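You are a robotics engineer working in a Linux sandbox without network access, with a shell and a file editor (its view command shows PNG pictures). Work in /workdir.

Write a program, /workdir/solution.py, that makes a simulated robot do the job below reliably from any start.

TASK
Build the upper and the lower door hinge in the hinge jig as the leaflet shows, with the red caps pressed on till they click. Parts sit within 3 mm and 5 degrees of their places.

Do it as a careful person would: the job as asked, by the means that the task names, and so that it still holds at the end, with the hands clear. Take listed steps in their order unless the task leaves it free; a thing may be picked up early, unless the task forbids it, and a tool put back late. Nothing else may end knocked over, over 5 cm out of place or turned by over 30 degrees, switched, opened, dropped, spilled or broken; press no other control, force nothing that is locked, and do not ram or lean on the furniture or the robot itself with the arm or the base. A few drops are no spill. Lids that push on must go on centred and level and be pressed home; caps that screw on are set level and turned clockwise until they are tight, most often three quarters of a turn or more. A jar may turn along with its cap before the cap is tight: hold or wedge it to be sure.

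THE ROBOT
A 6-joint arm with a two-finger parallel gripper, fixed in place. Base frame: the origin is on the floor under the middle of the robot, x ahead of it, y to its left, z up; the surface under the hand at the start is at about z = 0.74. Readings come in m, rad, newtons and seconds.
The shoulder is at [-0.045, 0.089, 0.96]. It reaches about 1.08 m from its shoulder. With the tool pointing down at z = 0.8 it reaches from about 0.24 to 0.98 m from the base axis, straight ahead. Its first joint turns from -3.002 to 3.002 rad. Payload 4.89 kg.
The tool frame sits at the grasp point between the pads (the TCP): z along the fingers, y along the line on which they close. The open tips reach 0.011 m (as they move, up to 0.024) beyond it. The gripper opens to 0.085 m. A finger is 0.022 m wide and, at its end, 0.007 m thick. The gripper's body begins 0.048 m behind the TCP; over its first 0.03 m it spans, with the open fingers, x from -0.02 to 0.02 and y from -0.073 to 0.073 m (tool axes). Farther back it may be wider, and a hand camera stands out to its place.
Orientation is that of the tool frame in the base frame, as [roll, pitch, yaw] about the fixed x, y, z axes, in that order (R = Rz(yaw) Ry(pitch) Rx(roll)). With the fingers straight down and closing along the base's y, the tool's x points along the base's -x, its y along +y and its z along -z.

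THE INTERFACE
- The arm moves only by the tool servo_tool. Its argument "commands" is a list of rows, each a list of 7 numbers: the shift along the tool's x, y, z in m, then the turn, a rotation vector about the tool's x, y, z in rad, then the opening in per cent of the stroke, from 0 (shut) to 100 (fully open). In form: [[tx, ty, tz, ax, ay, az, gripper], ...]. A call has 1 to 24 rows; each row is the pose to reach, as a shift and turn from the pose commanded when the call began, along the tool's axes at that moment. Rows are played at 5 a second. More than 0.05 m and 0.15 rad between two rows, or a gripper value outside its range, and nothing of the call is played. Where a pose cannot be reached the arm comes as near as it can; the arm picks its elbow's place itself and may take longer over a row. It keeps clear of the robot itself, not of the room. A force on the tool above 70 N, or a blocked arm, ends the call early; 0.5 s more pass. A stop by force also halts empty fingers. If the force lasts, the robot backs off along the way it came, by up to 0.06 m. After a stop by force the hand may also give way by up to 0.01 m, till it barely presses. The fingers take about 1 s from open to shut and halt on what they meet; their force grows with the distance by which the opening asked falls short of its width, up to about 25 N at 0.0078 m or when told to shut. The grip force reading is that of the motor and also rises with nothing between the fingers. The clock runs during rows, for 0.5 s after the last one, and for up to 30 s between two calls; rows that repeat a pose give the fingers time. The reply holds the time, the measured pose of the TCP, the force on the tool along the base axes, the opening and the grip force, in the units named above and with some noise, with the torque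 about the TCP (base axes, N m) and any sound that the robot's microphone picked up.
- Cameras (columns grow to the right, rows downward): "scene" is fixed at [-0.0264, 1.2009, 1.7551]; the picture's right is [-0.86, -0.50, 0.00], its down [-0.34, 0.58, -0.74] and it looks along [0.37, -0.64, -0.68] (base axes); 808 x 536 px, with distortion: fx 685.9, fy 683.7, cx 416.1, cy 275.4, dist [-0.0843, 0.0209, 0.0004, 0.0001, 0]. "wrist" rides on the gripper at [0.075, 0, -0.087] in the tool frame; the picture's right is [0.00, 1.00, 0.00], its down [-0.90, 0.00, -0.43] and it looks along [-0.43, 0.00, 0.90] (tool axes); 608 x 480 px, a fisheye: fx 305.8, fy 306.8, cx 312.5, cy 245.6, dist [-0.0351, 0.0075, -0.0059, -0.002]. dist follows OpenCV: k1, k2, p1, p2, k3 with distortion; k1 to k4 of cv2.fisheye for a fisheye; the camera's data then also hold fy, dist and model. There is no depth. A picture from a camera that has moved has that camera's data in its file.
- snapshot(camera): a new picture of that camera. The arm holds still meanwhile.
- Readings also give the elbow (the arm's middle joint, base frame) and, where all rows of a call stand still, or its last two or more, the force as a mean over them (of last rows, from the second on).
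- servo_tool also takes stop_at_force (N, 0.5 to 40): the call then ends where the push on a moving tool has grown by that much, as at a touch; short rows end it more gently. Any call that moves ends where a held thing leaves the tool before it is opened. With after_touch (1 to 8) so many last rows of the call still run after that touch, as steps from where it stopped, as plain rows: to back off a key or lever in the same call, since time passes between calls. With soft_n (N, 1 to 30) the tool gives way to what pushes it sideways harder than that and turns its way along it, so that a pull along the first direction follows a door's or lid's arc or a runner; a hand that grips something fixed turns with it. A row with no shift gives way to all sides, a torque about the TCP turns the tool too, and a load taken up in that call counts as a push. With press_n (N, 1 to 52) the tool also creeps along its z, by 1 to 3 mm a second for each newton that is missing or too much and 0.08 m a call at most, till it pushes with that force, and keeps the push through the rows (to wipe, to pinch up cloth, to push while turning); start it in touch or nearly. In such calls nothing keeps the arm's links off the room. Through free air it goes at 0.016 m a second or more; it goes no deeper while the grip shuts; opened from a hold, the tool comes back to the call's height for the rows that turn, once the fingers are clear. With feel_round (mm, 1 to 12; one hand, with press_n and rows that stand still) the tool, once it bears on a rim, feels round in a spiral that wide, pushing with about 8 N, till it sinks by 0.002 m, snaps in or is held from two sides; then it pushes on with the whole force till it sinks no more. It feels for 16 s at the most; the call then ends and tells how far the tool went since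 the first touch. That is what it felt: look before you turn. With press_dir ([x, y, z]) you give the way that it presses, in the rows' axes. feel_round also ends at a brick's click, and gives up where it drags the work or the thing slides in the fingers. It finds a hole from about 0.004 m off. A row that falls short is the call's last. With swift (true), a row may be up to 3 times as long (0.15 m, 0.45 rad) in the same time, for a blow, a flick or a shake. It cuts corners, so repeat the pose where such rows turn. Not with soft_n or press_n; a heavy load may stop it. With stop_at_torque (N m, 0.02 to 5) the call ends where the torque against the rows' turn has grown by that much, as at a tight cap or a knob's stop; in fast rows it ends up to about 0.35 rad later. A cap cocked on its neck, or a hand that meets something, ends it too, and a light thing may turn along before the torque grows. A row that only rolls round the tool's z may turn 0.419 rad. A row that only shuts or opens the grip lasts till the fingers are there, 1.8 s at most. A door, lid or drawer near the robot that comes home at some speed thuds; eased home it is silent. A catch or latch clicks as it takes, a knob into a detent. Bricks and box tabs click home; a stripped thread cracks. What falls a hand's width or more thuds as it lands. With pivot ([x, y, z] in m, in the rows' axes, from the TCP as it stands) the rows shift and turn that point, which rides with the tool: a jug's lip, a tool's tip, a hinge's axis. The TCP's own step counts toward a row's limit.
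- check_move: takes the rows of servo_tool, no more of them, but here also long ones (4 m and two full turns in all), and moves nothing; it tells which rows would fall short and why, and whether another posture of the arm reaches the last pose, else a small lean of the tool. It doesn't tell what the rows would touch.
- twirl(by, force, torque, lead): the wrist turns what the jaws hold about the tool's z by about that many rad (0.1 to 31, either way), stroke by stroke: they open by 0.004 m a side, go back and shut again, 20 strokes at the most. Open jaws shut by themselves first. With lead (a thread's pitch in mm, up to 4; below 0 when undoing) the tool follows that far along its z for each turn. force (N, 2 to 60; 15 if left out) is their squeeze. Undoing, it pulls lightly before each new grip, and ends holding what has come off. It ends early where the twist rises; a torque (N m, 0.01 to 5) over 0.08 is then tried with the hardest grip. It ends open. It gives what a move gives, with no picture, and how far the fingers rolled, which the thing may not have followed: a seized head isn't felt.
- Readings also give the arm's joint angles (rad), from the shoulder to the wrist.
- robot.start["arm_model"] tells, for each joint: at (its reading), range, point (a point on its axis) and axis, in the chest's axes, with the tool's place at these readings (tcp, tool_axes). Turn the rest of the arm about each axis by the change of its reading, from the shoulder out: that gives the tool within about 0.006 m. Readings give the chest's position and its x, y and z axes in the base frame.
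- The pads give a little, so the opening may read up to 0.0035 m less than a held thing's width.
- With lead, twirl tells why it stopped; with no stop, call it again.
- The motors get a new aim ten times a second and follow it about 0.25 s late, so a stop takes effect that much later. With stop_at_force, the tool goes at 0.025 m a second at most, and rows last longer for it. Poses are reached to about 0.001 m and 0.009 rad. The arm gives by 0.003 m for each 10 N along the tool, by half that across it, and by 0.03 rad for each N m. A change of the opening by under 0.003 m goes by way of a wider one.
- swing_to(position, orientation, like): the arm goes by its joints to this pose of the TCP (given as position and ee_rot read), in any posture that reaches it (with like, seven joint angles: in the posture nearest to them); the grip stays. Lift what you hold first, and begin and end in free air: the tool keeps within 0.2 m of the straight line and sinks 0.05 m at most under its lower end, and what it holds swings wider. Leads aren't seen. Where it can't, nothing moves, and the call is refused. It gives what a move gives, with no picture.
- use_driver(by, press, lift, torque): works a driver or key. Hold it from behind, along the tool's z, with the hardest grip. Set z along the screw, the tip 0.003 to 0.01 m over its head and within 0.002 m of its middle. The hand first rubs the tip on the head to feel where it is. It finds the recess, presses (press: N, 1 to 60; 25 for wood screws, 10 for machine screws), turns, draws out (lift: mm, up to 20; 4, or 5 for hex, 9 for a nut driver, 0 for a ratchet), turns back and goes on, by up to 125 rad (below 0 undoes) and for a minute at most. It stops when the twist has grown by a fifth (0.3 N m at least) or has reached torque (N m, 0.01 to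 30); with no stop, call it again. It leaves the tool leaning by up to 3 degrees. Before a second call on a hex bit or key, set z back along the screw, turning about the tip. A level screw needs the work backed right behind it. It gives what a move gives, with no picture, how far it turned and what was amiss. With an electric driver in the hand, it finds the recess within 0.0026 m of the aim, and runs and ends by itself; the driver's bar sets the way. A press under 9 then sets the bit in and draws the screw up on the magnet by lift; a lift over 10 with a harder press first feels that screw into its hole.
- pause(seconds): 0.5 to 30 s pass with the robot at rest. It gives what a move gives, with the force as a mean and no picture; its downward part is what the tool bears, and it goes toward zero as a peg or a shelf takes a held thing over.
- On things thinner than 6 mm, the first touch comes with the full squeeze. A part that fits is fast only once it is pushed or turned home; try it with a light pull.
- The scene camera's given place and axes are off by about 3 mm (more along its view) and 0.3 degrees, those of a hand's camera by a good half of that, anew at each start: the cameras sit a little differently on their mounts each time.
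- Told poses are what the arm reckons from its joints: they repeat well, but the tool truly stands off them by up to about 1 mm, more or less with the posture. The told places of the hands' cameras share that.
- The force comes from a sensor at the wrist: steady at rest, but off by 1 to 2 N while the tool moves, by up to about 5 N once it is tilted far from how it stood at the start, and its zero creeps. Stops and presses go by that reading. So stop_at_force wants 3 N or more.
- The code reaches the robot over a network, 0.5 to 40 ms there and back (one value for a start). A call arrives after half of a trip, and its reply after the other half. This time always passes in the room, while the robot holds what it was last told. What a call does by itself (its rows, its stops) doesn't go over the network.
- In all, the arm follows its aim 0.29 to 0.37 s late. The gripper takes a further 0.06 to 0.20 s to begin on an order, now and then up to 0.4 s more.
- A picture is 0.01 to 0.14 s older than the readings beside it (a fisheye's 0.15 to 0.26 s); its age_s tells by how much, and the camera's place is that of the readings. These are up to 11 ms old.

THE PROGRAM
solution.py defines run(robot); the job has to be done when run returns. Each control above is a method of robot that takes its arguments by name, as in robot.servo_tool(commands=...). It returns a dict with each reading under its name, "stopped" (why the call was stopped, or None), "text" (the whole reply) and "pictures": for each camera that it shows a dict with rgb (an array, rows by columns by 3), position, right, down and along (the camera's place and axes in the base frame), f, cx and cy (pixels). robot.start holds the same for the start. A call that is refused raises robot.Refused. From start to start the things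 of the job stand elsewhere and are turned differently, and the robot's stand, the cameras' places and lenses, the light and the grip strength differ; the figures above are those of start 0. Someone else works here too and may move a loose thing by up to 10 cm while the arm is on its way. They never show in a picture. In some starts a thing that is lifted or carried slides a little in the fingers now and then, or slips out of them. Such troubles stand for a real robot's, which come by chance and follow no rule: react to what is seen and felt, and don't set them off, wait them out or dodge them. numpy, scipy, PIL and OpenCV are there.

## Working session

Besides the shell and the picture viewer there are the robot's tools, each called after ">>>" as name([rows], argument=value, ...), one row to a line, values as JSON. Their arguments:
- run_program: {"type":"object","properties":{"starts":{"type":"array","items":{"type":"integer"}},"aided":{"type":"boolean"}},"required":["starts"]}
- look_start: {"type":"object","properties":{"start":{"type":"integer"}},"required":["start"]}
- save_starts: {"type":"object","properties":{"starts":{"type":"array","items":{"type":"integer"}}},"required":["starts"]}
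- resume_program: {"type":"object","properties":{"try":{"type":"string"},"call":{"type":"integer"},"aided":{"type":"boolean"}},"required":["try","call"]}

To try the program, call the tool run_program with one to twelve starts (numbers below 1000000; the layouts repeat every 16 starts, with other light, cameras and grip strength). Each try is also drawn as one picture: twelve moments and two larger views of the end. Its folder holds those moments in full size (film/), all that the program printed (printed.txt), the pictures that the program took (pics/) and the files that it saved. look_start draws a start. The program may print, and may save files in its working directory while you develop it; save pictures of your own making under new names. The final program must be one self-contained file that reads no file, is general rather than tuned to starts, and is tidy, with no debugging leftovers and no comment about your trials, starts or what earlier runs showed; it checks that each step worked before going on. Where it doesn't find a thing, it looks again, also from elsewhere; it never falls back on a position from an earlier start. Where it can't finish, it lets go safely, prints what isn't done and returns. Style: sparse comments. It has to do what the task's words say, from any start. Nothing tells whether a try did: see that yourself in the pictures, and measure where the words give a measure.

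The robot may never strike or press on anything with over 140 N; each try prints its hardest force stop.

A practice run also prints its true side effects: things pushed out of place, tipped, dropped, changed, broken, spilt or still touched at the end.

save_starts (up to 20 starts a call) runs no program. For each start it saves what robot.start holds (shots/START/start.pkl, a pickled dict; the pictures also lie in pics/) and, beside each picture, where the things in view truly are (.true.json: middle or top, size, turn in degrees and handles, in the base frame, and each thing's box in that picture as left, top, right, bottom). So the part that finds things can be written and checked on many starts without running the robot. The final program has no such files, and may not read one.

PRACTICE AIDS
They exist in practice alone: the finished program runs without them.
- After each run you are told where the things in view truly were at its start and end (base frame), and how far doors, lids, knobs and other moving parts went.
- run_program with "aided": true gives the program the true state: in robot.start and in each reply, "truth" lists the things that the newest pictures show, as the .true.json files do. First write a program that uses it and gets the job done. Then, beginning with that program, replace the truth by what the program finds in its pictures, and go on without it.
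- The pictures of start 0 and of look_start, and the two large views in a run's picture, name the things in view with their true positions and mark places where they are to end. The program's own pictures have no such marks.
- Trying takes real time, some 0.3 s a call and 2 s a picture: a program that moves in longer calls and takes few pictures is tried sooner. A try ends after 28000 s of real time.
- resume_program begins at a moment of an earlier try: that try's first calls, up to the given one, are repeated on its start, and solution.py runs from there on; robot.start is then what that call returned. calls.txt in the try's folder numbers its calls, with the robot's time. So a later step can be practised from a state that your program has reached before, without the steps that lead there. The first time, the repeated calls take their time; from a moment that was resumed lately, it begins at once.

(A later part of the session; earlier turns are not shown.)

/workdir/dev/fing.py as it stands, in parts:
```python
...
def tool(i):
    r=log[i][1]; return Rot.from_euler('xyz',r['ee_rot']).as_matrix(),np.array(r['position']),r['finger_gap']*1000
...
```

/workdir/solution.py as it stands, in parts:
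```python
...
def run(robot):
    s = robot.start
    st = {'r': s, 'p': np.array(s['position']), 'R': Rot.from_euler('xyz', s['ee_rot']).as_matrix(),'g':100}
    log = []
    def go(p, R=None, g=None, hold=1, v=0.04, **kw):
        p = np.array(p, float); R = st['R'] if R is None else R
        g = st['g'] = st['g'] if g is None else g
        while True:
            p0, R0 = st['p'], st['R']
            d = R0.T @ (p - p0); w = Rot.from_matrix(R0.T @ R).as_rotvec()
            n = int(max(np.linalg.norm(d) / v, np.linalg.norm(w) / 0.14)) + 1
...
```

View /workdir/tmp/a.png

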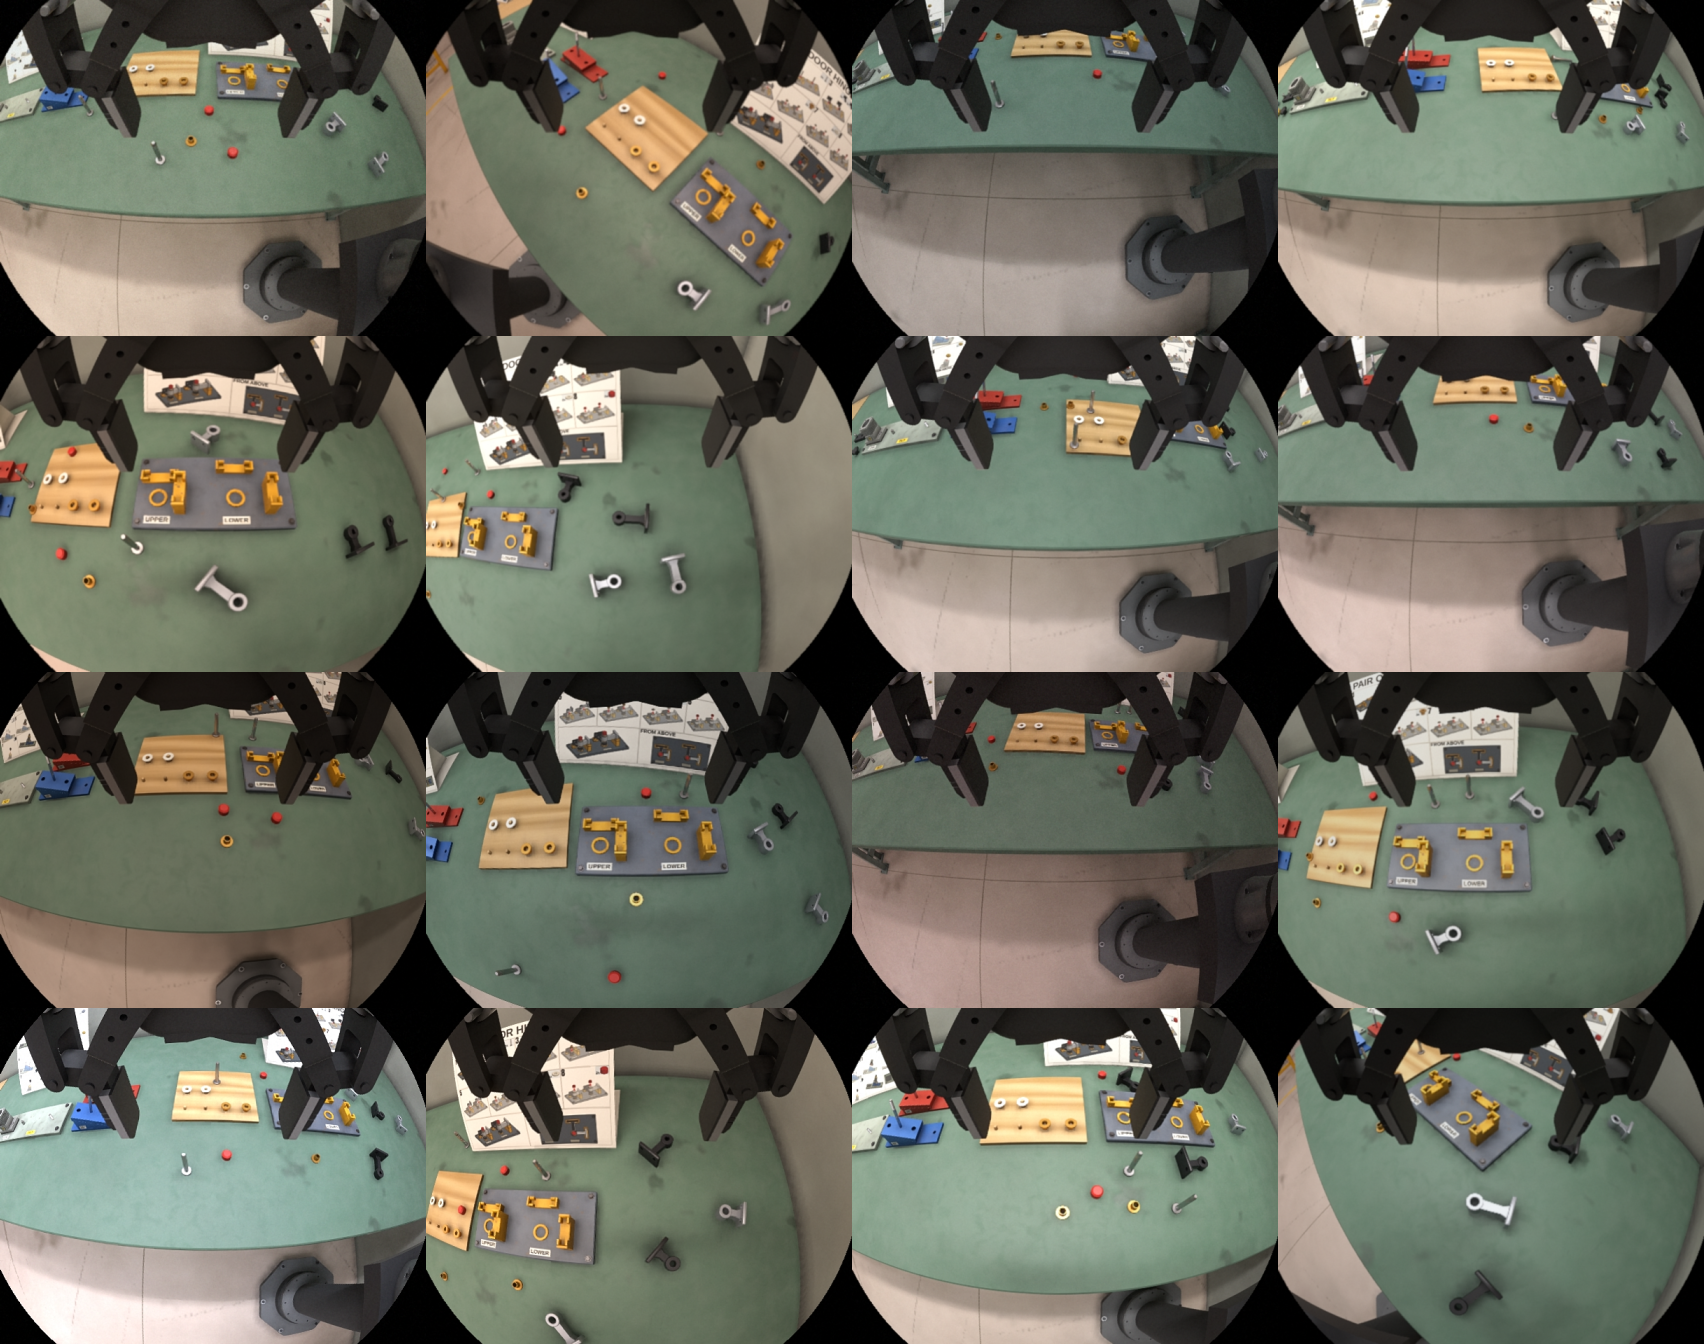

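```bash
cd /workdir/dev; mkdir -p src; cat > src/a_shapes.py <<'E'
"""Builds the two door hinges in the hinge jig, in the order of the leaflet."""
import itertools

import cv2
import numpy as np
from scipy.spatial.transform import Rotation

MM = 0.001
X, Y, Z = np.eye(3)
BENCH = 0.74
CORNERS = np.array(list(itertools.product((0, 1), repeat=3)), float)


class Pose:
    def __init__(self, p=(0, 0, 0), R=None):
        self.p = np.array(p, float)
        self.R = np.eye(3) if R is None else np.array(R, float)

    def __matmul__(self, other):
        return Pose(self.p + self.R @ other.p, self.R @ other.R)

    def __call__(self, points):
        return np.asarray(points, float) @ self.R.T + self.p

    def inv(self):
        return Pose(-self.R.T @ self.p, self.R.T)

    def moved(self, shift):
        return Pose(self.p + shift, self.R)

    def raised(self, height):
        return self.moved(Z * height)

    def turned(self, rotvec, about):
        R = turn(rotvec)
        return Pose(about + R @ (self.p - about), R @ self.R)

    @property
    def yaw(self):
        return np.arctan2(self.R[1, 0], self.R[0, 0])


def turn(rotvec):
    return Rotation.from_rotvec(rotvec).as_matrix()


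def rotvec(R):
    return Rotation.from_matrix(R).as_rotvec()


def flat(x, y, z, yaw):
    return Pose((x, y, z), turn(Z * yaw))


def wrap(angle):
    return (angle + np.pi) % (2 * np.pi) - np.pi


def norm(v):
    return np.linalg.norm(v, axis=-1)


def ramp(value, low, high):
    return np.clip((value - low) / (high - low), 0, 1)


# ---------------------------------------------------------------- shapes (sizes in mm)

class Box:
    def __init__(self, x0, x1, y0, y1, z0, z1):
        self.lo = np.array([min(x0, x1), min(y0, y1), z0]) * MM
        self.hi = np.array([max(x0, x1), max(y0, y1), z1]) * MM
        t = np.linspace(0, 1, 5)[:, None, None]
        corners = self.lo + CORNERS * (self.hi - self.lo)
        self.hull = np.unique((corners * t + corners[:, None] * (1 - t[..., None])[:, :, 0, None])
                              .reshape(-1, 3), axis=0) if False else corners

    def distance(self, P):
        d = np.maximum(self.lo - P, P - self.hi)
        return norm(np.maximum(d, 0)) + np.minimum(d.max(-1), 0)

    def hides(self, P, D, slack):
        a, b = (self.lo + slack - P) / D, (self.hi - slack - P) / D
        thick = (self.hi - self.lo).min() > 2 * slack
        return thick & (np.maximum(np.minimum(a, b).max(1), 0) < np.minimum(np.maximum(a, b).min(1), 1))

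    def edges(self, step):
        for i in range(3):
            j, k = (i + 1) % 3, (i + 2) % 3
            n = int((self.hi[i] - self.lo[i]) / step)
            for a, b in itertools.product((0, 1), repeat=2):
                t = np.zeros((n, 3))
                t[:, i], t[:, j], t[:, k] = np.arange(1, n + 1) / (n + 1), a, b
                sides = np.eye(3)[[j, k]] * [[2 * a - 1], [2 * b - 1]]
                yield self.lo + t * (self.hi - self.lo), np.tile(sides[0], (n, 1)), np.tile(sides[1], (n, 1))

    def outline(self, eye, step):
        return ()


class Tube:
    def __init__(self, bore, radius, z0, z1, x=0, y=0):
        self.bore, self.radius, self.z0, self.z1 = bore * MM, radius * MM, z0 * MM, z1 * MM
        self.centre = np.array([x, y, 0]) * MM
        rim = self.centre + self.spokes(24) * self.radius
        self.hull = np.vstack([rim + Z * self.z0, rim + Z * self.z1])

    @staticmethod
    def spokes(n):
        a = np.arange(n) * 2 * np.pi / n
        return np.stack([np.cos(a), np.sin(a), 0 * a], 1)

    def distance(self, P):
        r = norm(P[..., :2] - self.centre[:2])
        across = np.maximum(r - self.radius, self.bore - r) if self.bore else r - self.radius
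        along = np.maximum(self.z0 - P[..., 2], P[..., 2] - self.z1)
        return np.hypot(np.maximum(across, 0), np.maximum(along, 0)) + np.minimum(np.maximum(across, along), 0)

    def hides(self, P, D, slack):
        t0, t1 = (self.z0 + slack - P[:, 2]) / D[:, 2], (self.z1 - slack - P[:, 2]) / D[:, 2]
        q = P[:, :2] - self.centre[:2]
        a, b, c = (D[:, :2] ** 2).sum(1), (q * D[:, :2]).sum(1), (q * q).sum(1)
        root = np.sqrt(np.maximum(b * b - a * (c - (self.radius - slack) ** 2), 0))
        lo = np.maximum(np.maximum(np.minimum(t0, t1), (-b - root) / a), 0)
        hi = np.minimum(np.minimum(np.maximum(t0, t1), (-b + root) / a), 1)
        widest = np.maximum((a * lo + 2 * b) * lo, (a * hi + 2 * b) * hi) + c
        return (lo < hi) & ((self.bore == 0) | (widest > (self.bore + slack) ** 2))

    def edges(self, step):
        for r, side in ((self.bore, -1), (self.radius, 1)):
            n = int(2 * np.pi * r / step)
            if n:
                out = self.spokes(n)
                for z, up in ((self.z0, -1), (self.z1, 1)):
                    yield self.centre + out * r + Z * z, out * side, np.tile(Z * up, (n, 1))

    def outline(self, eye, step):
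        q = (eye - self.centre)[:2]
        n = int((self.z1 - self.z0) / step)
        if norm(q) > 1.5 * self.radius and self.z1 - self.z0 > 4.5 * MM:
            z = self.z0 + np.arange(1, n + 1) / (n + 1) * (self.z1 - self.z0)
            for side in (-1, 1):
                a = np.arctan2(q[1], q[0]) + side * np.arccos(self.radius / norm(q))
                out = np.array([np.cos(a), np.sin(a), 0])
                yield self.centre + out * self.radius + np.outer(z, Z), np.tile(out, (n, 1))


class Shape:
    def __init__(self, *solids, step=1.0):
        self.solids, self.step = solids, step * MM
        self.hull = np.vstack([s.hull for s in solids])
        self.middle = (self.hull.min(0) + self.hull.max(0)) / 2
        self.radius = norm(self.hull - self.middle).max()
        P, A, B = map(np.vstack, zip(*(e for s in solids for e in s.edges(self.step))))
        sharp = np.all([self.distance(P + 1e-4 * (i * A + j * B)) > 0 for i, j in ((1, 1), (1, -1), (-1, 1))], 0)
        self.points, self.sides = P[sharp], (A[sharp], B[sharp])

    def distance(self, P):
        return np.min([s.distance(P) for s in self.solids], 0)

    def hides(self, P, eye, slack=0.25 * MM):
        D = eye - P
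        D = np.where(abs(D) < 1e-9, 1e-9, D)
        return np.any([s.hides(P, D, slack) for s in self.solids], 0)

    def contour(self, eye):
        """The edge points that the eye sees, their tangents, and whether they lie on an outline."""
        A, B = self.sides
        sight = eye - self.points
        P, T = [self.points], [np.cross(A, B)]
        rim = [((A * sight).sum(1) > 0) != ((B * sight).sum(1) > 0)]
        for solid in self.solids:
            for points, out in solid.outline(eye, self.step):
                points = points[self.distance(points + 1e-4 * out) > 0]
                P.append(points)
                T.append(np.tile(Z, (len(points), 1)))
                rim.append(np.ones(len(points), bool))
        P, T, rim = np.vstack(P), np.vstack(T), np.concatenate(rim)
        seen = ~self.hides(P, eye)
        return P[seen], T[seen], rim[seen]


def hinge_half(bore, eye, arm, length, half_width, height):
    return Shape(Tube(bore, 14, 0, eye), Box(-6.7, 6.7, 10, length - 3, 0, arm),
                 Box(-half_width, half_width, length - 3.7, length + 3.7, 0, height))


def holder(half, floor, top, opening):
    yield -half, half, -9.5, 9.5, 0, floor
    for s in (-1, 1):
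        yield s * half, s * (half - 3.2), -9.5, 9.5, floor, top
        yield s * opening, s * (half - 5.1), -9.5, -6.5, floor, top
        yield s * opening, s * (half - 5.1), 6.5, 9.5, floor, top


def jig_solids():
    yield Box(-110.4, 175.4, -53, 88.3, -14, 0)
    for x, length in STATIONS:
        yield Tube(11.5, 16.2, 0, 4, x)
        yield Box(x - 23, x + 23, -47, -33, -0.05, 0.3)
        for u0, u1, v0, v1, z0, z1 in holder(34, 4.5, 17, 19):
            yield Box(x + u0, x + u1, length + v0, length + v1, z0, z1)
        for u0, u1, v0, v1, z0, z1 in holder(30, 29.2, 41.3, 15):
            yield Box(x + length + v0, x + length + v1, u0, u1, z0, z1)


STATIONS = ((-67.5, 40), (67.5, 60))
JIG = Shape(*jig_solids(), step=2.5)
JIG_THICKNESS = 14 * MM
SHAPES = {
    'pin': Shape(Tube(0, 11, 0, 4.5), Tube(0, 5, 4.5, 70.5), Tube(0, 3, 70.5, 74)),
    'bush': Shape(Tube(5.5, 12, 0, 4), Tube(5.5, 7, 4, 16), step=0.7),
    'washer': Shape(Tube(5.7, 13, 0, 4), step=0.7),
    'cap': Shape(Tube(5.5, 11, 0, 12), Tube(0, 11, 12, 13.2), Tube(0, 8.2, 13.2, 16), step=0.7),
    'short bracket': hinge_half(6.3, 20, 18, 40, 27.8, 39.7),
    'long bracket': hinge_half(6.3, 20, 18, 60, 27.8, 39.7),
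    'short leaf': hinge_half(7.7, 26, 24, 40, 23.8, 35.7),
    'long leaf': hinge_half(7.7, 26, 24, 60, 23.8, 35.7),
}
E
python3 - <<'E'
s=open('src/a_shapes.py').read()
a=s.index("        t = np.linspace(0, 1, 5)[:, None, None]"); b=s.index("    def distance(self, P):\n        d = np.maximum(self.lo")
s=s[:a]+"        self.hull = self.lo + CORNERS * (self.hi - self.lo)\n\n"+s[b:]
open('src/a_shapes.py','w').write(s)
E
cat > src/b_hand.py <<'E'


# ---------------------------------------------------------------- the hand and the arm

STROKE = 85 * MM
LEAN_OF_CAMERA = np.arcsin(0.431)
MOUNT = Pose((0.075, 0, -0.087), turn(-Y * LEAN_OF_CAMERA) @ turn(Z * np.pi / 2))
BASE_AXIS = np.array([0.06, 0.0, 0.96])


def tip_reach(gap):
    return 10.9 * MM + np.sqrt(0.0575 ** 2 - (gap / 2 - 5.65 * MM) ** 2) - 0.044


def pads(gap):
    tip, half = tip_reach(gap) / MM, gap / 2 / MM
    return Shape(*(Box(-11, 11, s * half, s * (half + 6.7), tip - 37.5, tip) for s in (-1, 1)))


def hand_links(gap):
    """The gripper as bars in the tool's y-z plane: two ends, half thickness, half width (mm)."""
    tip, half = tip_reach(gap) / MM, gap / 2 / MM
    knuckle = np.array([half + 7.55, tip - 44.5])
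    swing = np.arctan2(37, 44) - np.arcsin((knuckle[0] - 13.2) / 57.5)
    crank = np.array([30.6, -83.6]) + 31.7 * np.array([np.cos(swing - 0.12), np.sin(swing - 0.12)])
    heel = knuckle + (18, -6.5)
    bars = [((half + 3.35, tip - 37.5), (half + 3.35, tip), 3.35, 11),
            ((half + 9, tip - 37.5), (half + 9, tip - 9), 4, 8),
            (knuckle + (0, 6), heel + (4, 2), 8, 8),
            ((13.2, -77.6), knuckle + 6 * (knuckle - (13.2, -77.6)) / 57.5, 6.5, 19.5),
            (crank - (0, 6), heel + 6 * (heel - crank) / norm(heel - crank), 6.5, 14),
            ((30.6, -83.6), crank, 9, 14)]
    links = [(np.array(a) * (s, 1), np.array(b) * (s, 1), t, w) for s in (-1, 1) for a, b, t, w in bars]
    return links + [(np.array([0, -140.0]), np.array([0, -65.0]), 40, 38)]


def bar_points(link, spacing):
    a, b, thick, wide = link
    along = (b - a) / norm(b - a)
    counts = [int(length / spacing) + 2 for length in (2 * wide, norm(b - a), 2 * thick)]
    t = np.stack(np.meshgrid(*(np.linspace(0, 1, n) for n in counts)), -1).reshape(-1, 3)
    t = t[((t == 0) | (t == 1)).any(1)]
    yz = a + t[:, 1:2] * (b - a) + (2 * t[:, 2:] - 1) * thick * np.array([along[1], -along[0]])
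    return np.column_stack([(2 * t[:, 0] - 1) * wide, yz]) * MM


def looking_down(yaw, lean=0.0):
    return turn(Z * yaw) @ np.diag([-1.0, 1, -1]) @ turn(Y * lean)
E
cat > src/c_view.py <<'E'


# ---------------------------------------------------------------- pictures

def sample(image, uv, fill=0):
    shape = uv.shape[:-1]
    uv = uv.reshape(-1, 2).astype(np.float32)
    rows = -(-len(uv) // 1000)
    padded = np.zeros((rows * 1000, 2), np.float32)
    padded[:len(uv)] = uv
    values = cv2.remap(image, padded.reshape(rows, 1000, 2), None, cv2.INTER_LINEAR, borderValue=fill)
    return values.reshape(rows * 1000, -1)[:len(uv)].reshape(shape + image.shape[2:])


def blur(image, sigma):
    return cv2.GaussianBlur(image, (0, 0), sigma)


def grow(mask, size):
    return cv2.dilate(mask.astype(np.uint8), cv2.getStructuringElement(cv2.MORPH_ELLIPSE, (2 * size + 1,) * 2)) > 0


def bench_tint(logs):
    """The log red/green and blue/green of the commonest green, and the share of the picture that has it."""
    u, v = logs[..., 0] - logs[..., 1], logs[..., 2] - logs[..., 1]
    green = (u + v < -0.18) & (u < 0) & (v < 0.05) & (logs[..., 1] > 3.8)
    counts, us, vs = np.histogram2d(u[green], v[green], 60, [[-0.6, 0.1]] * 2)
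    i, j = np.unravel_index(blur(counts, 1.5).argmax(), counts.shape)
    near = green & (abs(u - us[i]) < 0.05) & (abs(v - vs[j]) < 0.05)
    return (np.array([np.median(u[near]), np.median(v[near])]) if near.any() else np.full(2, -0.16)), near.mean()


class View:
    """A picture with its camera. For the wrist camera, tool and gap tell how the hand stood."""

    def __init__(self, picture, tool=None, gap=STROKE, mount=MOUNT, tint=None):
        self.rgb = np.asarray(picture['rgb'])[..., :3]
        self.size = np.array(self.rgb.shape[1::-1])
        self.focal = np.array([picture['f'], picture.get('fy', picture['f'])], float)
        self.centre = np.array([picture['cx'], picture['cy']], float)
        self.dist = np.array(picture.get('dist', np.zeros(5)), float)
        self.fisheye = picture.get('model') == 'fisheye'
        self.tool, self.gap = tool, gap
        if tool is None:
            left, _, right = np.linalg.svd(np.array([picture[k] for k in ('right', 'down', 'along')], float).T)
            self.pose = Pose(picture['position'], left @ right)
        else:
            self.pose = tool @ mount
        self.open = self.unmasked()
        self.read_colours(tint)

    def unmasked(self):
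        shut = np.zeros(self.rgb.shape[:2], np.uint8)
        if self.fisheye:
            v, u = np.indices(shut.shape)
            shut[np.hypot(u - self.centre[0], v - self.centre[1]) > 0.99 * self.focal[0]] = 1
        self.pad_area = np.zeros_like(shut)
        if self.tool is not None:
            for link in hand_links(self.gap):
                uv = self.project(self.tool(bar_points(link, 20)))
                cv2.fillConvexPoly(self.pad_area if link[3] == 11 else shut, cv2.convexHull(np.int32(uv.round())), 1)
        self.beside_links = ~grow(shut, 3)
        return self.beside_links & ~grow(self.pad_area, 4)

    def read_colours(self, tint):
        """Colours are taken relative to the bench top, which cancels colour cast and exposure."""
        rgb = blur(self.rgb.astype(np.float32), 0.7)
        logs = np.log(rgb + 4)
        self.tint, share = bench_tint(blur(logs, 1.5)[::2, ::2])
        if tint is not None and (share < 0.1 or norm(self.tint - tint) > 0.05):
            self.tint = tint
        self.red = logs[..., 0] - logs[..., 1] - np.float32(self.tint[0])
        self.blue = logs[..., 2] - logs[..., 1] - np.float32(self.tint[1])
        self.green = ramp(np.hypot(self.red, self.blue), 0.14, 0.06) * (logs[..., 1] > 3.5)
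        weight = np.float32((self.green > 0.9) & self.open)
        level = np.median(logs[..., 1][weight > 0]) if weight.any() else np.log(130)
        small = [cv2.resize(a, None, fx=0.25, fy=0.25, interpolation=cv2.INTER_AREA)
                 for a in (weight * logs[..., 1], weight)]
        local = (blur(small[0], 8) + 0.02 * level) / (blur(small[1], 8) + 0.02)
        self.light = logs[..., 1] - cv2.resize(np.float32(local), tuple(map(int, self.size)))
        lin = (rgb / np.float32(np.exp(level))) ** 1.5 * 66
        self.features = np.dstack([lin.mean(2), 2 * (lin[..., 0] - lin[..., 1]), 2 * (lin[..., 2] - lin[..., 1])])

    def project(self, P, pose=None):
        pose = pose or self.pose
        q, k = (P - pose.p) @ pose.R, self.dist
        if self.fisheye:
            r = np.hypot(q[..., 0], q[..., 1]) + 1e-12
            t = np.minimum(np.arctan2(r, q[..., 2]), 1.45)
            s = t * t
            xy = q[..., :2] * (t * (1 + s * (k[0] + s * (k[1] + s * (k[2] + s * k[3])))) / r)[..., None]
        else:
            xy = np.clip(q[..., :2] / np.maximum(q[..., 2:], 1e-3), -1.5, 1.5)
            s = (xy * xy).sum(-1, keepdims=True)
            xy = xy * (1 + s * (k[0] + s * (k[1] + s * k[4])) + 2 * (xy * k[3:1:-1]).sum(-1, keepdims=True)) + s * k[3:1:-1]
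        return xy * self.focal + self.centre

    def on_plane(self, uv, height):
        K = np.array([[self.focal[0], 0, self.centre[0]], [0, self.focal[1], self.centre[1]], [0, 0, 1]])
        undo = cv2.fisheye.undistortPoints if self.fisheye else cv2.undistortPoints
        xy = undo(np.array(uv, float).reshape(-1, 1, 2), K, self.dist).reshape(-1, 2)
        rays = np.column_stack([xy, np.ones(len(xy))]) @ self.pose.R.T
        return self.pose.p + rays * ((height - self.pose.p[2]) / np.minimum(rays[:, 2:], -1e-3))

    def within(self, uv, mask=None):
        return sample(np.float32(self.open if mask is None else mask), uv) > 0.99

    def silhouette(self, shape, pose, origin=(0, 0), size=None):
        mask = np.zeros((self.size if size is None else size)[::-1], np.uint8)
        for solid in shape.solids:
            points = solid.hull
            if isinstance(solid, Box) and shape.radius > 0.06:
                points = np.vstack([e[0] for e in solid.edges(0.02)] + [points])
            uv = (self.project(pose(points)) - origin) * 16
            cv2.fillConvexPoly(mask, cv2.convexHull(np.int32(uv.round())), 1, shift=4)
        return mask
E
cat > build.py <<'E'
import glob,sys,os
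here=os.path.dirname(os.path.abspath(__file__))
src=''.join(open(f).read() for f in sorted(glob.glob(here+'/src/*.py')))
open(here+'/sol.py','w').write(src)
if len(sys.argv)>1:
    for extra in sys.argv[1:]:
        if extra!='final': src+='\n\n'+open(here+'/'+extra).read()
    open(here+'/../solution.py','w').write(src)
E
python3 build.py; cat > t1.py <<'E'
from sol import *
import pickle
def tool_of(r): return Pose(r['position'],Rotation.from_euler('xyz',r['ee_rot']).as_matrix())
def save(n,im): cv2.imwrite('/workdir/tmp/'+n,np.ascontiguousarray(im[...,::-1]))
if __name__=='__main__':
    log,_=pickle.load(open('../runs/003_start0/log.pkl','rb'))
    M=MOUNT@Pose(np.array([1.72,2.39,-1.9])*MM)
    out=[]
    for i in (3,41,43,46):
        v=View(log[i][2]['pictures']['wrist'],tool_of(log[i][1]),log[i][1]['finger_gap'],M)
        im=((v.rgb/255.)**.6*255).astype(np.uint8); e=grow(~v.open,1)&v.open; im[e]=(255,0,255); out.append(im[::-1,::-1])
    rows=[np.hstack(out[:3])]
    for s,c in ((8,'wrist'),(12,'scene')):
        d=pickle.load(open(f'../shots/{s}/start.pkl','rb')); v=View(d['pictures'][c],tool_of(d) if c=='wrist' else None)
        def cm(a,lo,hi): return cv2.applyColorMap((ramp(a,lo,hi)*255).astype(np.uint8),cv2.COLORMAP_TURBO)[...,::-1]
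        rows.append(np.hstack([x[-480:,100:708] if c=='scene' else x[::-1,::-1] for x in (cm(v.red,-.2,.8),cm(v.blue,-1.2,.6),cm(v.light,-1.2,.8))]))
    save('a.png',np.vstack(rows))
E
python3 t1.py
```

```text
(no output)
```

View /workdir/tmp/a.png

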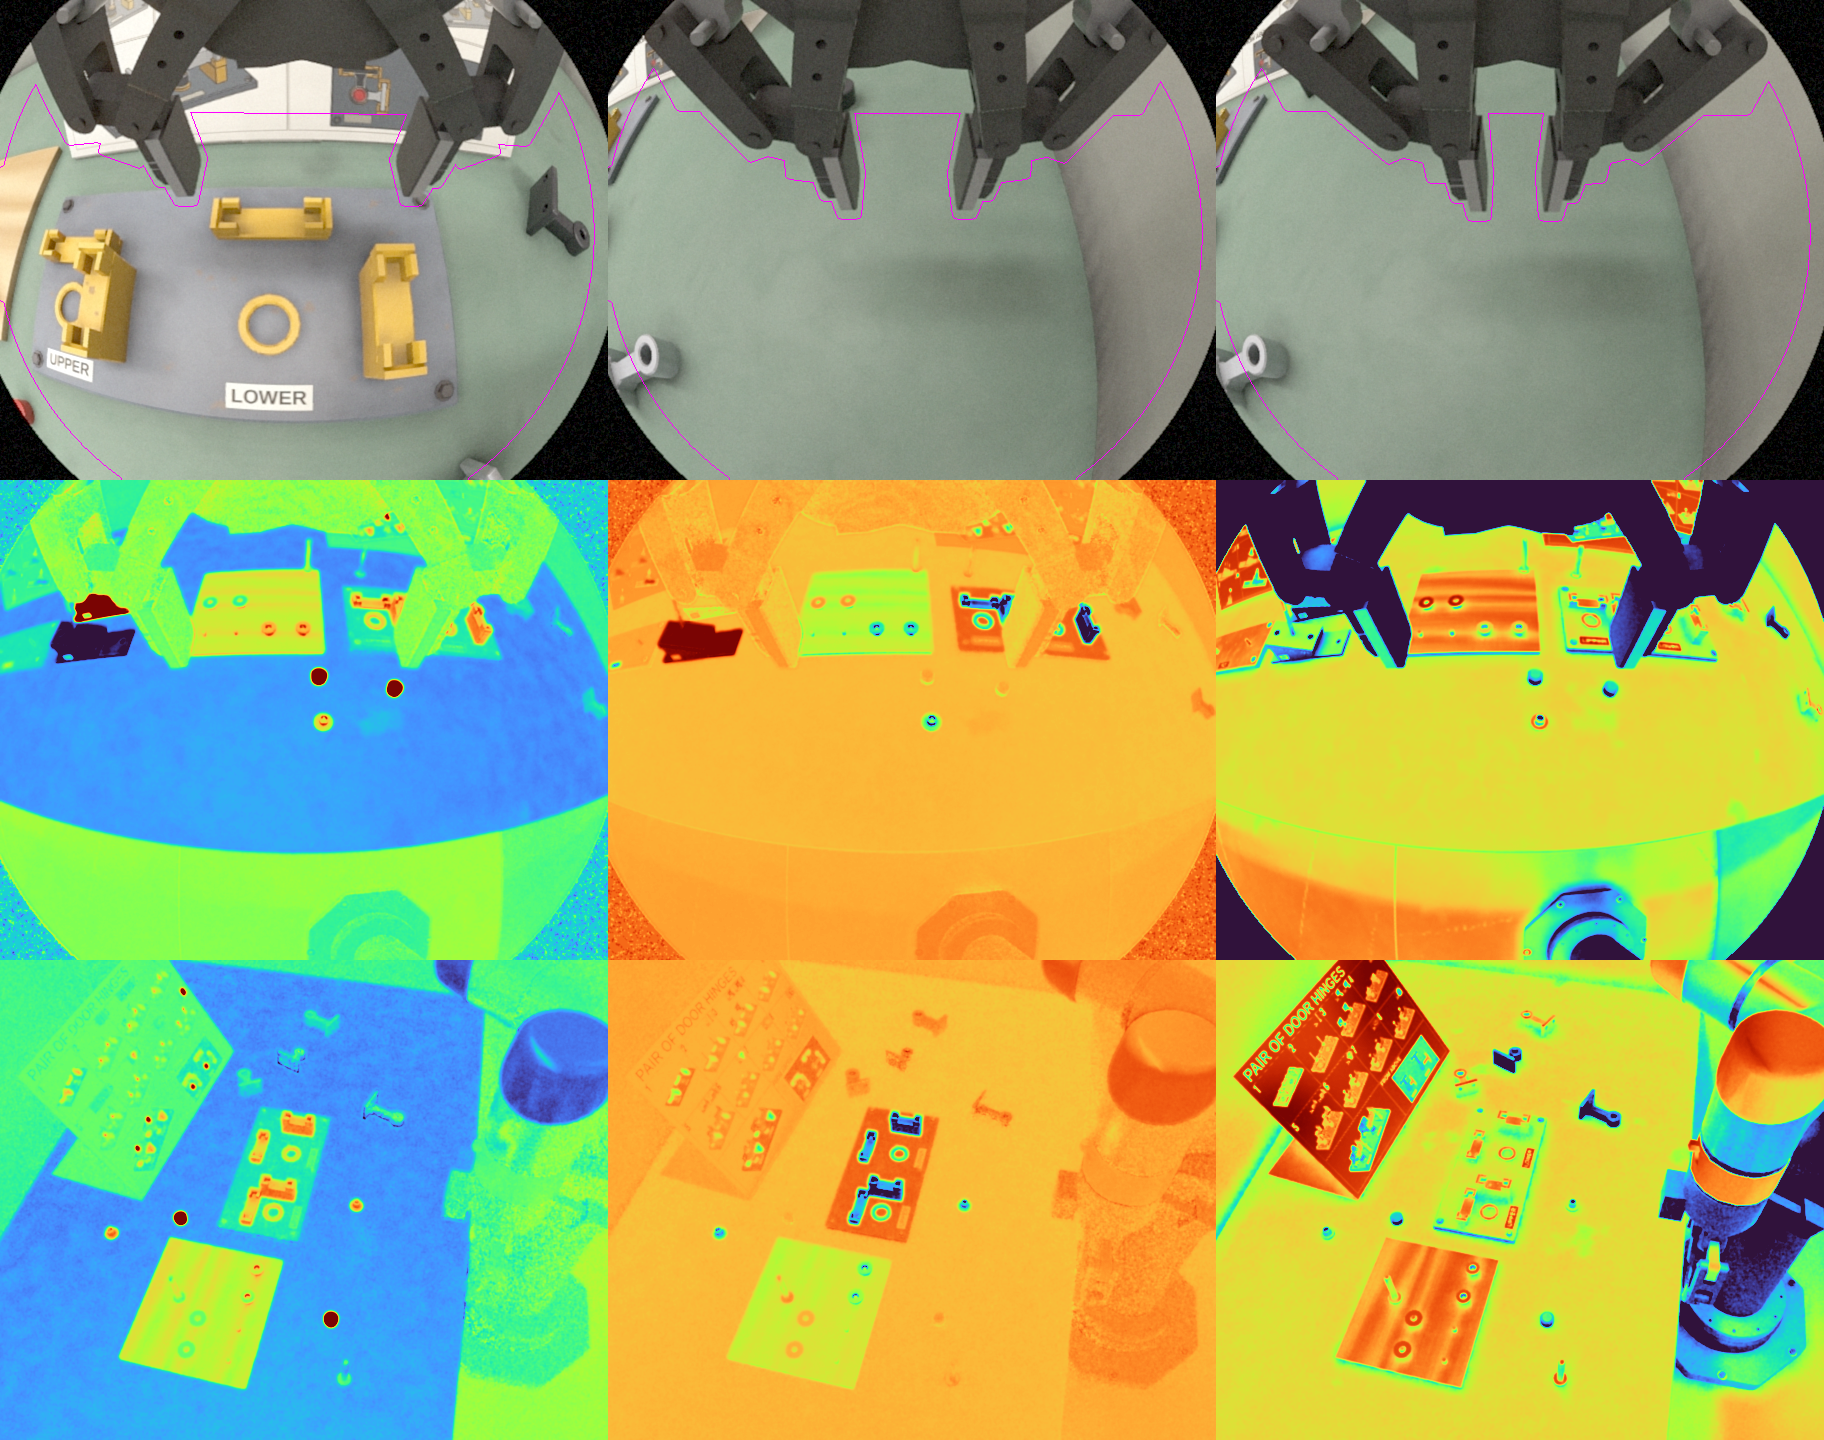

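```bash
cd /workdir/dev; python3 - <<'E'
import json
for s in range(16):
    seen=set()
    for c in ('scene','wrist'):
        for t in json.load(open(f'../shots/{s}/pics/000_{c}.true.json'))['things']:
            if not any(k in t['name'] for k in ('hinge pin','bracket','leaf ','bush','washer','cap')) and not t['name'].endswith('leaf') and t['name'] not in seen:
                seen.add(t['name']); print(s,{k:v for k,v in t.items() if k!='box'})
s=open('src/b_hand.py').read()
s=s.replace("""            ((30.6, -83.6), crank, 9, 14)]""","""            ((30.6, -83.6), crank, 9, 14),
            ((28, -140), (28, -74), 13, 31)]""").replace("np.array([0, -65.0]), 40, 38)]","np.array([0, -65.0]), 16, 37.5)]")
open('src/b_hand.py','w').write(s)
E
python3 build.py; cat > t2.py <<'E'
from t1 import *
d=pickle.load(open('../shots/9/start.pkl','rb')); v=View(d['pictures']['scene'])
im=cv2.resize(v.rgb[40:480,80:480],None,fx=3,fy=3,interpolation=cv2.INTER_CUBIC)
print(v.on_plane([(218,329),(350,192),(140,289)],0.74).round(3))
for z in (0.98,1.0,1.006,1.02): print(v.on_plane([(104,186),(276,62)],z).round(3))
print(v.on_plane([(274,317),(381,344),(331,460),(211,423)],0.75).round(3))
log,_=pickle.load(open('../runs/003_start0/log.pkl','rb'))
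M=MOUNT@Pose(np.array([1.72,2.39,-1.9])*MM)
w=View(log[37][2]['pictures']['wrist'],tool_of(log[37][1]),STROKE,M)
P=w.on_plane(np.array([607,479])-np.array([(184,332),(540,322),(241,270),(351,274)]),0.75); print(P.round(4))
P=w.on_plane(np.array([607,479])-np.array([(241,270),(351,274)]),0.758); print(P.round(4))
E
python3 t2.py
```

```text
1 {'name': 'peg board', 'centre': [0.499, -0.52, 0.753], 'size': [0.22, 0.2, 0.026], 'yaw': -135.0, 'tilt': 0, 'foot_top_z': [0.74, 0.766]}
4 {'name': 'peg board', 'centre': [0.675, 0.591, 0.753], 'size': [0.22, 0.2, 0.026], 'yaw': -89.0, 'tilt': 0, 'foot_top_z': [0.74, 0.766]}
4 {'name': 'leaflet', 'centre': [0.946, 0.242, 0.873], 'size': [0.42, 0.193, 0.265], 'yaw': -97.0, 'tilt': 0, 'foot_top_z': [0.74, 1.005]}
8 {'name': 'peg board', 'centre': [0.77, 0.335, 0.753], 'size': [0.22, 0.2, 0.026], 'yaw': -90.0, 'tilt': 0, 'foot_top_z': [0.74, 0.766]}
9 {'name': 'peg board', 'centre': [0.682, 0.37, 0.753], 'size': [0.22, 0.2, 0.026], 'yaw': -86.0, 'tilt': 0, 'foot_top_z': [0.74, 0.766]}
9 {'name': 'leaflet', 'centre': [0.935, 0.107, 0.873], 'size': [0.42, 0.193, 0.265], 'yaw': -97.0, 'tilt': 0, 'foot_top_z': [0.74, 1.005]}
13 {'name': 'leaflet', 'centre': [0.876, 0.12, 0.873], 'size': [0.42, 0.193, 0.265], 'yaw': -91.0, 'tilt': 0, 'foot_top_z': [0.74, 1.005]}
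14 {'name': 'peg board', 'centre': [0.62, 0.485, 0.753], 'size': [0.22, 0.2, 0.026], 'yaw': -90.0, 'tilt': 0, 'foot_top_z': [0.74, 0.766]}
[[ 0.861  0.322  0.74 ]
 [ 0.806 -0.089  0.74 ]
 [ 1.048  0.299  0.74 ]]
[[ 1.034  0.285  0.98 ]
 [ 0.973 -0.143  0.98 ]]
[[ 1.011  0.301  1.   ]
 [ 0.952 -0.113  1.   ]]
[[ 1.004  0.306  1.006]
 [ 0.945 -0.104  1.006]]
[[ 0.988  0.318  1.02 ]
 [ 0.93  -0.083  1.02 ]]
[[0.778 0.269 0.75 ]
 [0.583 0.252 0.75 ]
 [0.566 0.469 0.75 ]
 [0.763 0.485 0.75 ]]
[[0.5446 0.659  0.75  ]
 [0.5378 0.4396 0.75  ]
 [0.5779 0.628  0.75  ]
 [0.576  0.5738 0.75  ]]
[[0.5781 0.6266 0.758 ]
 [0.5763 0.5753 0.758 ]]
```

```bash
cd /workdir/dev; cat > src/d_fixtures.py <<'E'


# ---------------------------------------------------------------- the jig, the peg board and the leaflet

BOARD_TOP = 10 * MM
BOARD = Shape(Box(-110, 110, -100, 100, 0, 10), step=4)
PEGS = Shape(*(Tube(0, 4, 10, 20, x, -65) for x in (-78, -26, 26, 78)), *(Tube(0, 7, 10, 26, x, 0) for x in (-78, -26)))
LEAFLET_SLOPE = Pose((0, 0, 0), turn(-X * 0.49))
LEAFLET_SHEET = Shape(Box(-210, 210, 0, 4, 0, 300), step=10)
LEAFLET_FOOT = Shape(Box(-210, 210, 0, 195, 0, 4), step=10)


def lattice(xs, ys, zs):
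    return np.stack(np.meshgrid(xs, ys, zs), -1).reshape(-1, 3) * MM


def frame_points(x, y, z, n=8):
    t = np.linspace(0.08, 0.92, n)
    return np.vstack([lattice(x[0] + t * (x[1] - x[0]), y, [z]), lattice(x, y[0] + t * (y[1] - y[0]), [z])])


def colour_map(view, name):
    red, blue, light = view.red, view.blue, view.light
    if name == 'green':
        return view.green
    if name == 'yellow':
        return ramp(blue, -0.4, -0.65) * ramp(red, 0.15, 0.25)
    if name == 'slate':
        return ramp(blue - red, -0.02, 0.04) * ramp(blue, 0.12, 0.18) * ramp(red, -0.05, 0.05) * ramp(light, 0.45, 0.3)
    if name == 'wood':
        return ramp(red, 0.17, 0.25) * ramp(red, 0.7, 0.55) * ramp(blue, 0.02, -0.05) * ramp(blue, -0.6, -0.45)
    return ramp(light, 0.15, 0.3) * ramp(red, 0.04, 0.1) * ramp(abs(red - blue), 0.25, 0.15)


def best_place(views, marks, anchors, yaws, height, anchor=(0, 0, 0)):
    """The flat pose at which the marks (points, colour, weight) agree best with the pictures."""
    maps = [[np.float32((blur(np.float32(colour_map(v, name)), 1.0) * 2 - 1) * v.open) for _, name, _ in marks]
            for v in views]

    def score(places):
        c, s = np.cos(places[:, 2:]), np.sin(places[:, 2:])
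        total = np.zeros(len(places))
        for k, (points, _, weight) in enumerate(marks):
            q = points - anchor
            P = np.stack([places[:, :1] + c * q[:, 0] - s * q[:, 1], places[:, 1:2] + s * q[:, 0] + c * q[:, 1],
                          height + points[:, 2] + 0 * c], -1)
            total += weight * np.mean([sample(m[k], v.project(P)).mean(1) for v, m in zip(views, maps)], 0)
        return total / sum(abs(m[2]) for m in marks)

    places = np.array([(*a[:2], yaw) for a in anchors for yaw in yaws])
    if not len(places):
        return None, -1
    scores = np.concatenate([score(part) for part in np.array_split(places, len(places) // 2000 + 1)])
    found = []
    for place in places[np.argsort(-scores)[:4]]:
        for size in (1, 0.6, 0.3, 0.15, 0.08):
            near = place + np.array(list(itertools.product(range(-2, 3), repeat=3))) * (0.008, 0.008, 0.04) * size
            scores = score(near)
            place = near[scores >= scores.max() - 1e-3].mean(0)
        found.append((scores.max(), place))
    quality, (x, y, yaw) = max(found, key=lambda f: f[0])
    return flat(x, y, height, yaw) @ Pose(-np.array(anchor) * (1, 1, 0)), quality


def spots_of(views, name, height, cell):
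    spots = [np.zeros((0, 3))]
    for view in views:
        uv = np.argwhere((colour_map(view, name) > 0.8) & view.open)[::3, ::-1]
        if len(uv):
            spots.append(view.on_plane(uv, height))
    spots = np.vstack(spots)
    spots = spots[norm(spots[:, :2]) < 1.25]
    cells, counts = np.unique((spots / cell).round(), axis=0, return_counts=True)
    return cells[np.argsort(-counts)[:250]] * cell


def find_jig(views):
    holders = np.vstack([p for x, length in STATIONS for p in (
        lattice(x + np.linspace(-27, 27, 5), [length], [8]), lattice([x + length], np.linspace(-24, 24, 5), [20, 34]))])
    rings = np.vstack([Tube.spokes(6) * 0.014 + (x * MM, 0, 0.004) for x, _ in STATIONS])
    marks = [(holders, 'yellow', 1), (rings, 'yellow', 0.5), (frame_points((-100, 165), (-50, 80), 0), 'slate', 1),
             (frame_points((-128, 192), (-70, 105), -14), 'slate', -0.5)]
    top = BENCH + JIG_THICKNESS
    return best_place(views, marks, spots_of(views, 'yellow', top + 0.03, 0.014), np.arange(-np.pi, np.pi, 0.12),
                      top, (0.1275, 0, 0))


def find_board(views, jig):
    marks = [(frame_points((-103, 103), (-93, 93), 10), 'wood', 1), (lattice([-50, 0, 50], [-40, 50], [10]), 'wood', 0.5),
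             (frame_points((-120, 120), (-110, 110), 5), 'wood', -1)]
    bench = jig.p[2] - JIG_THICKNESS
    return best_place(views, marks, spots_of(views, 'wood', bench, 0.025), jig.yaw + np.arange(-0.7, 0.71, 0.1), bench)


def find_leaflet(views, jig):
    border = frame_points((-204, 204), (6, 294), 0, 12)[:, [0, 2, 1]]
    beside = lattice([-220, 220], [0], np.linspace(40, 280, 7))
    marks = [(LEAFLET_SLOPE(border), 'white', 1), (LEAFLET_SLOPE(beside), 'white', -0.5),
             (lattice(np.linspace(-200, 200, 14), [-8], [0]), 'white', -0.7)]
    anchors = jig(lattice(np.arange(-260, 330, 20), np.arange(90, 420, 12), [0]))
    return best_place(views, marks, anchors, jig.yaw + np.arange(-0.36, 0.37, 0.06), jig.p[2] - JIG_THICKNESS)
E
python3 build.py; cat > t3.py <<'E'
from t1 import *
import json,time
allp=[]
for s in range(16):
    d=pickle.load(open(f'../shots/{s}/start.pkl','rb')); t=time.time()
    vs=[View(d['pictures']['scene']),View(d['pictures']['wrist'],tool_of(d))]
    J,q=find_jig(vs[:1]); J2,q2=find_jig(vs[1:]); B,qb=find_board(vs[:1],J); L,ql=find_leaflet(vs[:1],J)
    f=lambda P:f'{P.p[0]:.3f},{P.p[1]:.3f},{np.degrees(P.yaw):.0f}'
    T=json.load(open(f'../shots/{s}/pics/000_scene.true.json'))['things']
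    pts=J.inv()(np.array([x['centre'] for x in T if x['name'] not in('leaflet','peg board')])); allp.append(pts)
    print(s,'jig',f(J),round(q,2),'| wrist',f(J2),round(q2,2),'| board',f(B),round(qb,2),'| leaflet',f(L@Pose((0,.0965,0))),round(ql,2),'rel',f(J.inv()@L),'base',J.inv()(BASE_AXIS)[:2].round(2),round(time.time()-t,1))
allp=np.vstack(allp); print(allp.min(0),allp.max(0))
E
python3 t3.py
```

```text
0 jig 0.593,0.285,-90 0.45 | wrist 0.607,0.093,101 0.11 | board 0.655,0.553,-91 0.99 | leaflet 0.836,0.201,-90 0.87 rel 0.083,0.146,0 base [ 0.28 -0.53] 0.3
1 jig 0.291,-0.679,-135 0.48 | wrist 0.284,-0.677,-134 0.57 | board 0.503,-0.528,-135 1.0 | leaflet 0.501,-0.946,-131 0.9 rel 0.046,0.241,5 base [-0.31 -0.65] 0.3
2 jig 0.580,0.330,-90 0.56 | wrist 0.663,0.311,152 0.06 | board 0.616,0.592,-90 0.97 | leaflet 0.920,0.369,-92 0.82 rel -0.040,0.243,-2 base [ 0.33 -0.52] 0.3
3 jig 0.625,0.169,-89 0.55 | wrist 0.683,0.155,-127 0.07 | board 0.673,0.453,-86 1.0 | leaflet 0.924,0.087,-81 0.78 rel 0.099,0.202,8 base [ 0.16 -0.57] 0.3
4 jig 0.630,0.328,-89 0.51 | wrist 0.626,0.323,-90 0.7 | board 0.675,0.594,-89 0.99 | leaflet 0.950,0.244,-97 0.84 rel 0.074,0.223,-8 base [ 0.32 -0.57] 0.3
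5 jig 0.584,0.314,-90 0.48 | wrist 0.582,0.319,-89 0.56 | board 0.609,0.567,-81 0.95 | leaflet 0.903,0.203,-89 0.81 rel 0.112,0.223,1 base [ 0.31 -0.52] 0.3
6 jig 0.577,0.181,-90 0.62 | wrist 0.689,0.087,-179 0.13 | board 0.558,0.419,-90 0.97 | leaflet 0.891,0.175,-86 0.89 rel 0.013,0.218,4 base [ 0.18 -0.52] 0.3
7 jig 0.588,0.170,-89 0.59 | wrist 0.687,0.239,-176 0.14 | board 0.627,0.429,-90 0.97 | leaflet 0.914,0.169,-96 0.85 rel -0.004,0.230,-7 base [ 0.16 -0.53] 0.3
8 jig 0.810,0.030,105 -0.02 | wrist 0.758,0.013,93 0.21 | board 0.792,0.339,92 0.97 | leaflet 0.413,-0.343,117 0.25 rel -0.240,0.383,13 base [0.16 0.73] 0.3
9 jig 0.621,0.126,-90 0.56 | wrist 0.629,0.120,-90 0.71 | board 0.674,0.369,-86 1.0 | leaflet 0.928,0.104,-97 0.84 rel 0.011,0.212,-7 base [ 0.13 -0.56] 0.4
10 jig 0.579,0.223,-90 0.67 | wrist 0.670,0.350,-137 0.18 | board 0.614,0.467,-95 0.95 | leaflet 0.916,0.192,-94 0.91 rel 0.025,0.240,-5 base [ 0.22 -0.52] 0.4
11 jig 0.582,0.220,-90 0.57 | wrist 0.577,0.217,-89 0.36 | board 0.623,0.479,-91 0.97 | leaflet 0.907,0.261,-88 0.85 rel -0.036,0.229,2 base [ 0.22 -0.52] 0.4
12 jig 0.580,0.223,-90 0.57 | wrist 0.575,0.225,-93 0.23 | board 0.647,0.484,-90 0.99 | leaflet 0.896,0.083,-96 0.73 rel 0.131,0.218,-6 base [ 0.22 -0.52] 0.4
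13 jig 0.583,0.113,-89 0.61 | wrist 0.580,0.118,-90 0.61 | board 0.619,0.361,-92 1.0 | leaflet 0.886,0.109,-91 0.86 rel 0.007,0.207,-2 base [ 0.1  -0.53] 0.4
14 jig 0.576,0.231,-90 0.59 | wrist 0.582,0.223,-88 0.29 | board 0.616,0.489,-90 1.0 | leaflet 0.888,0.270,-85 0.86 rel -0.029,0.217,5 base [ 0.23 -0.52] 0.4
15 jig 0.638,-0.255,-134 0.59 | wrist 0.630,-0.259,-135 0.6 | board 0.852,-0.101,-134 0.95 | leaflet 0.887,-0.482,-131 0.84 rel -0.004,0.240,3 base [ 0.22 -0.59] 0.4
[-0.44326929 -0.24602282 -0.006     ] [0.46871788 0.33027604 0.033     ]
```

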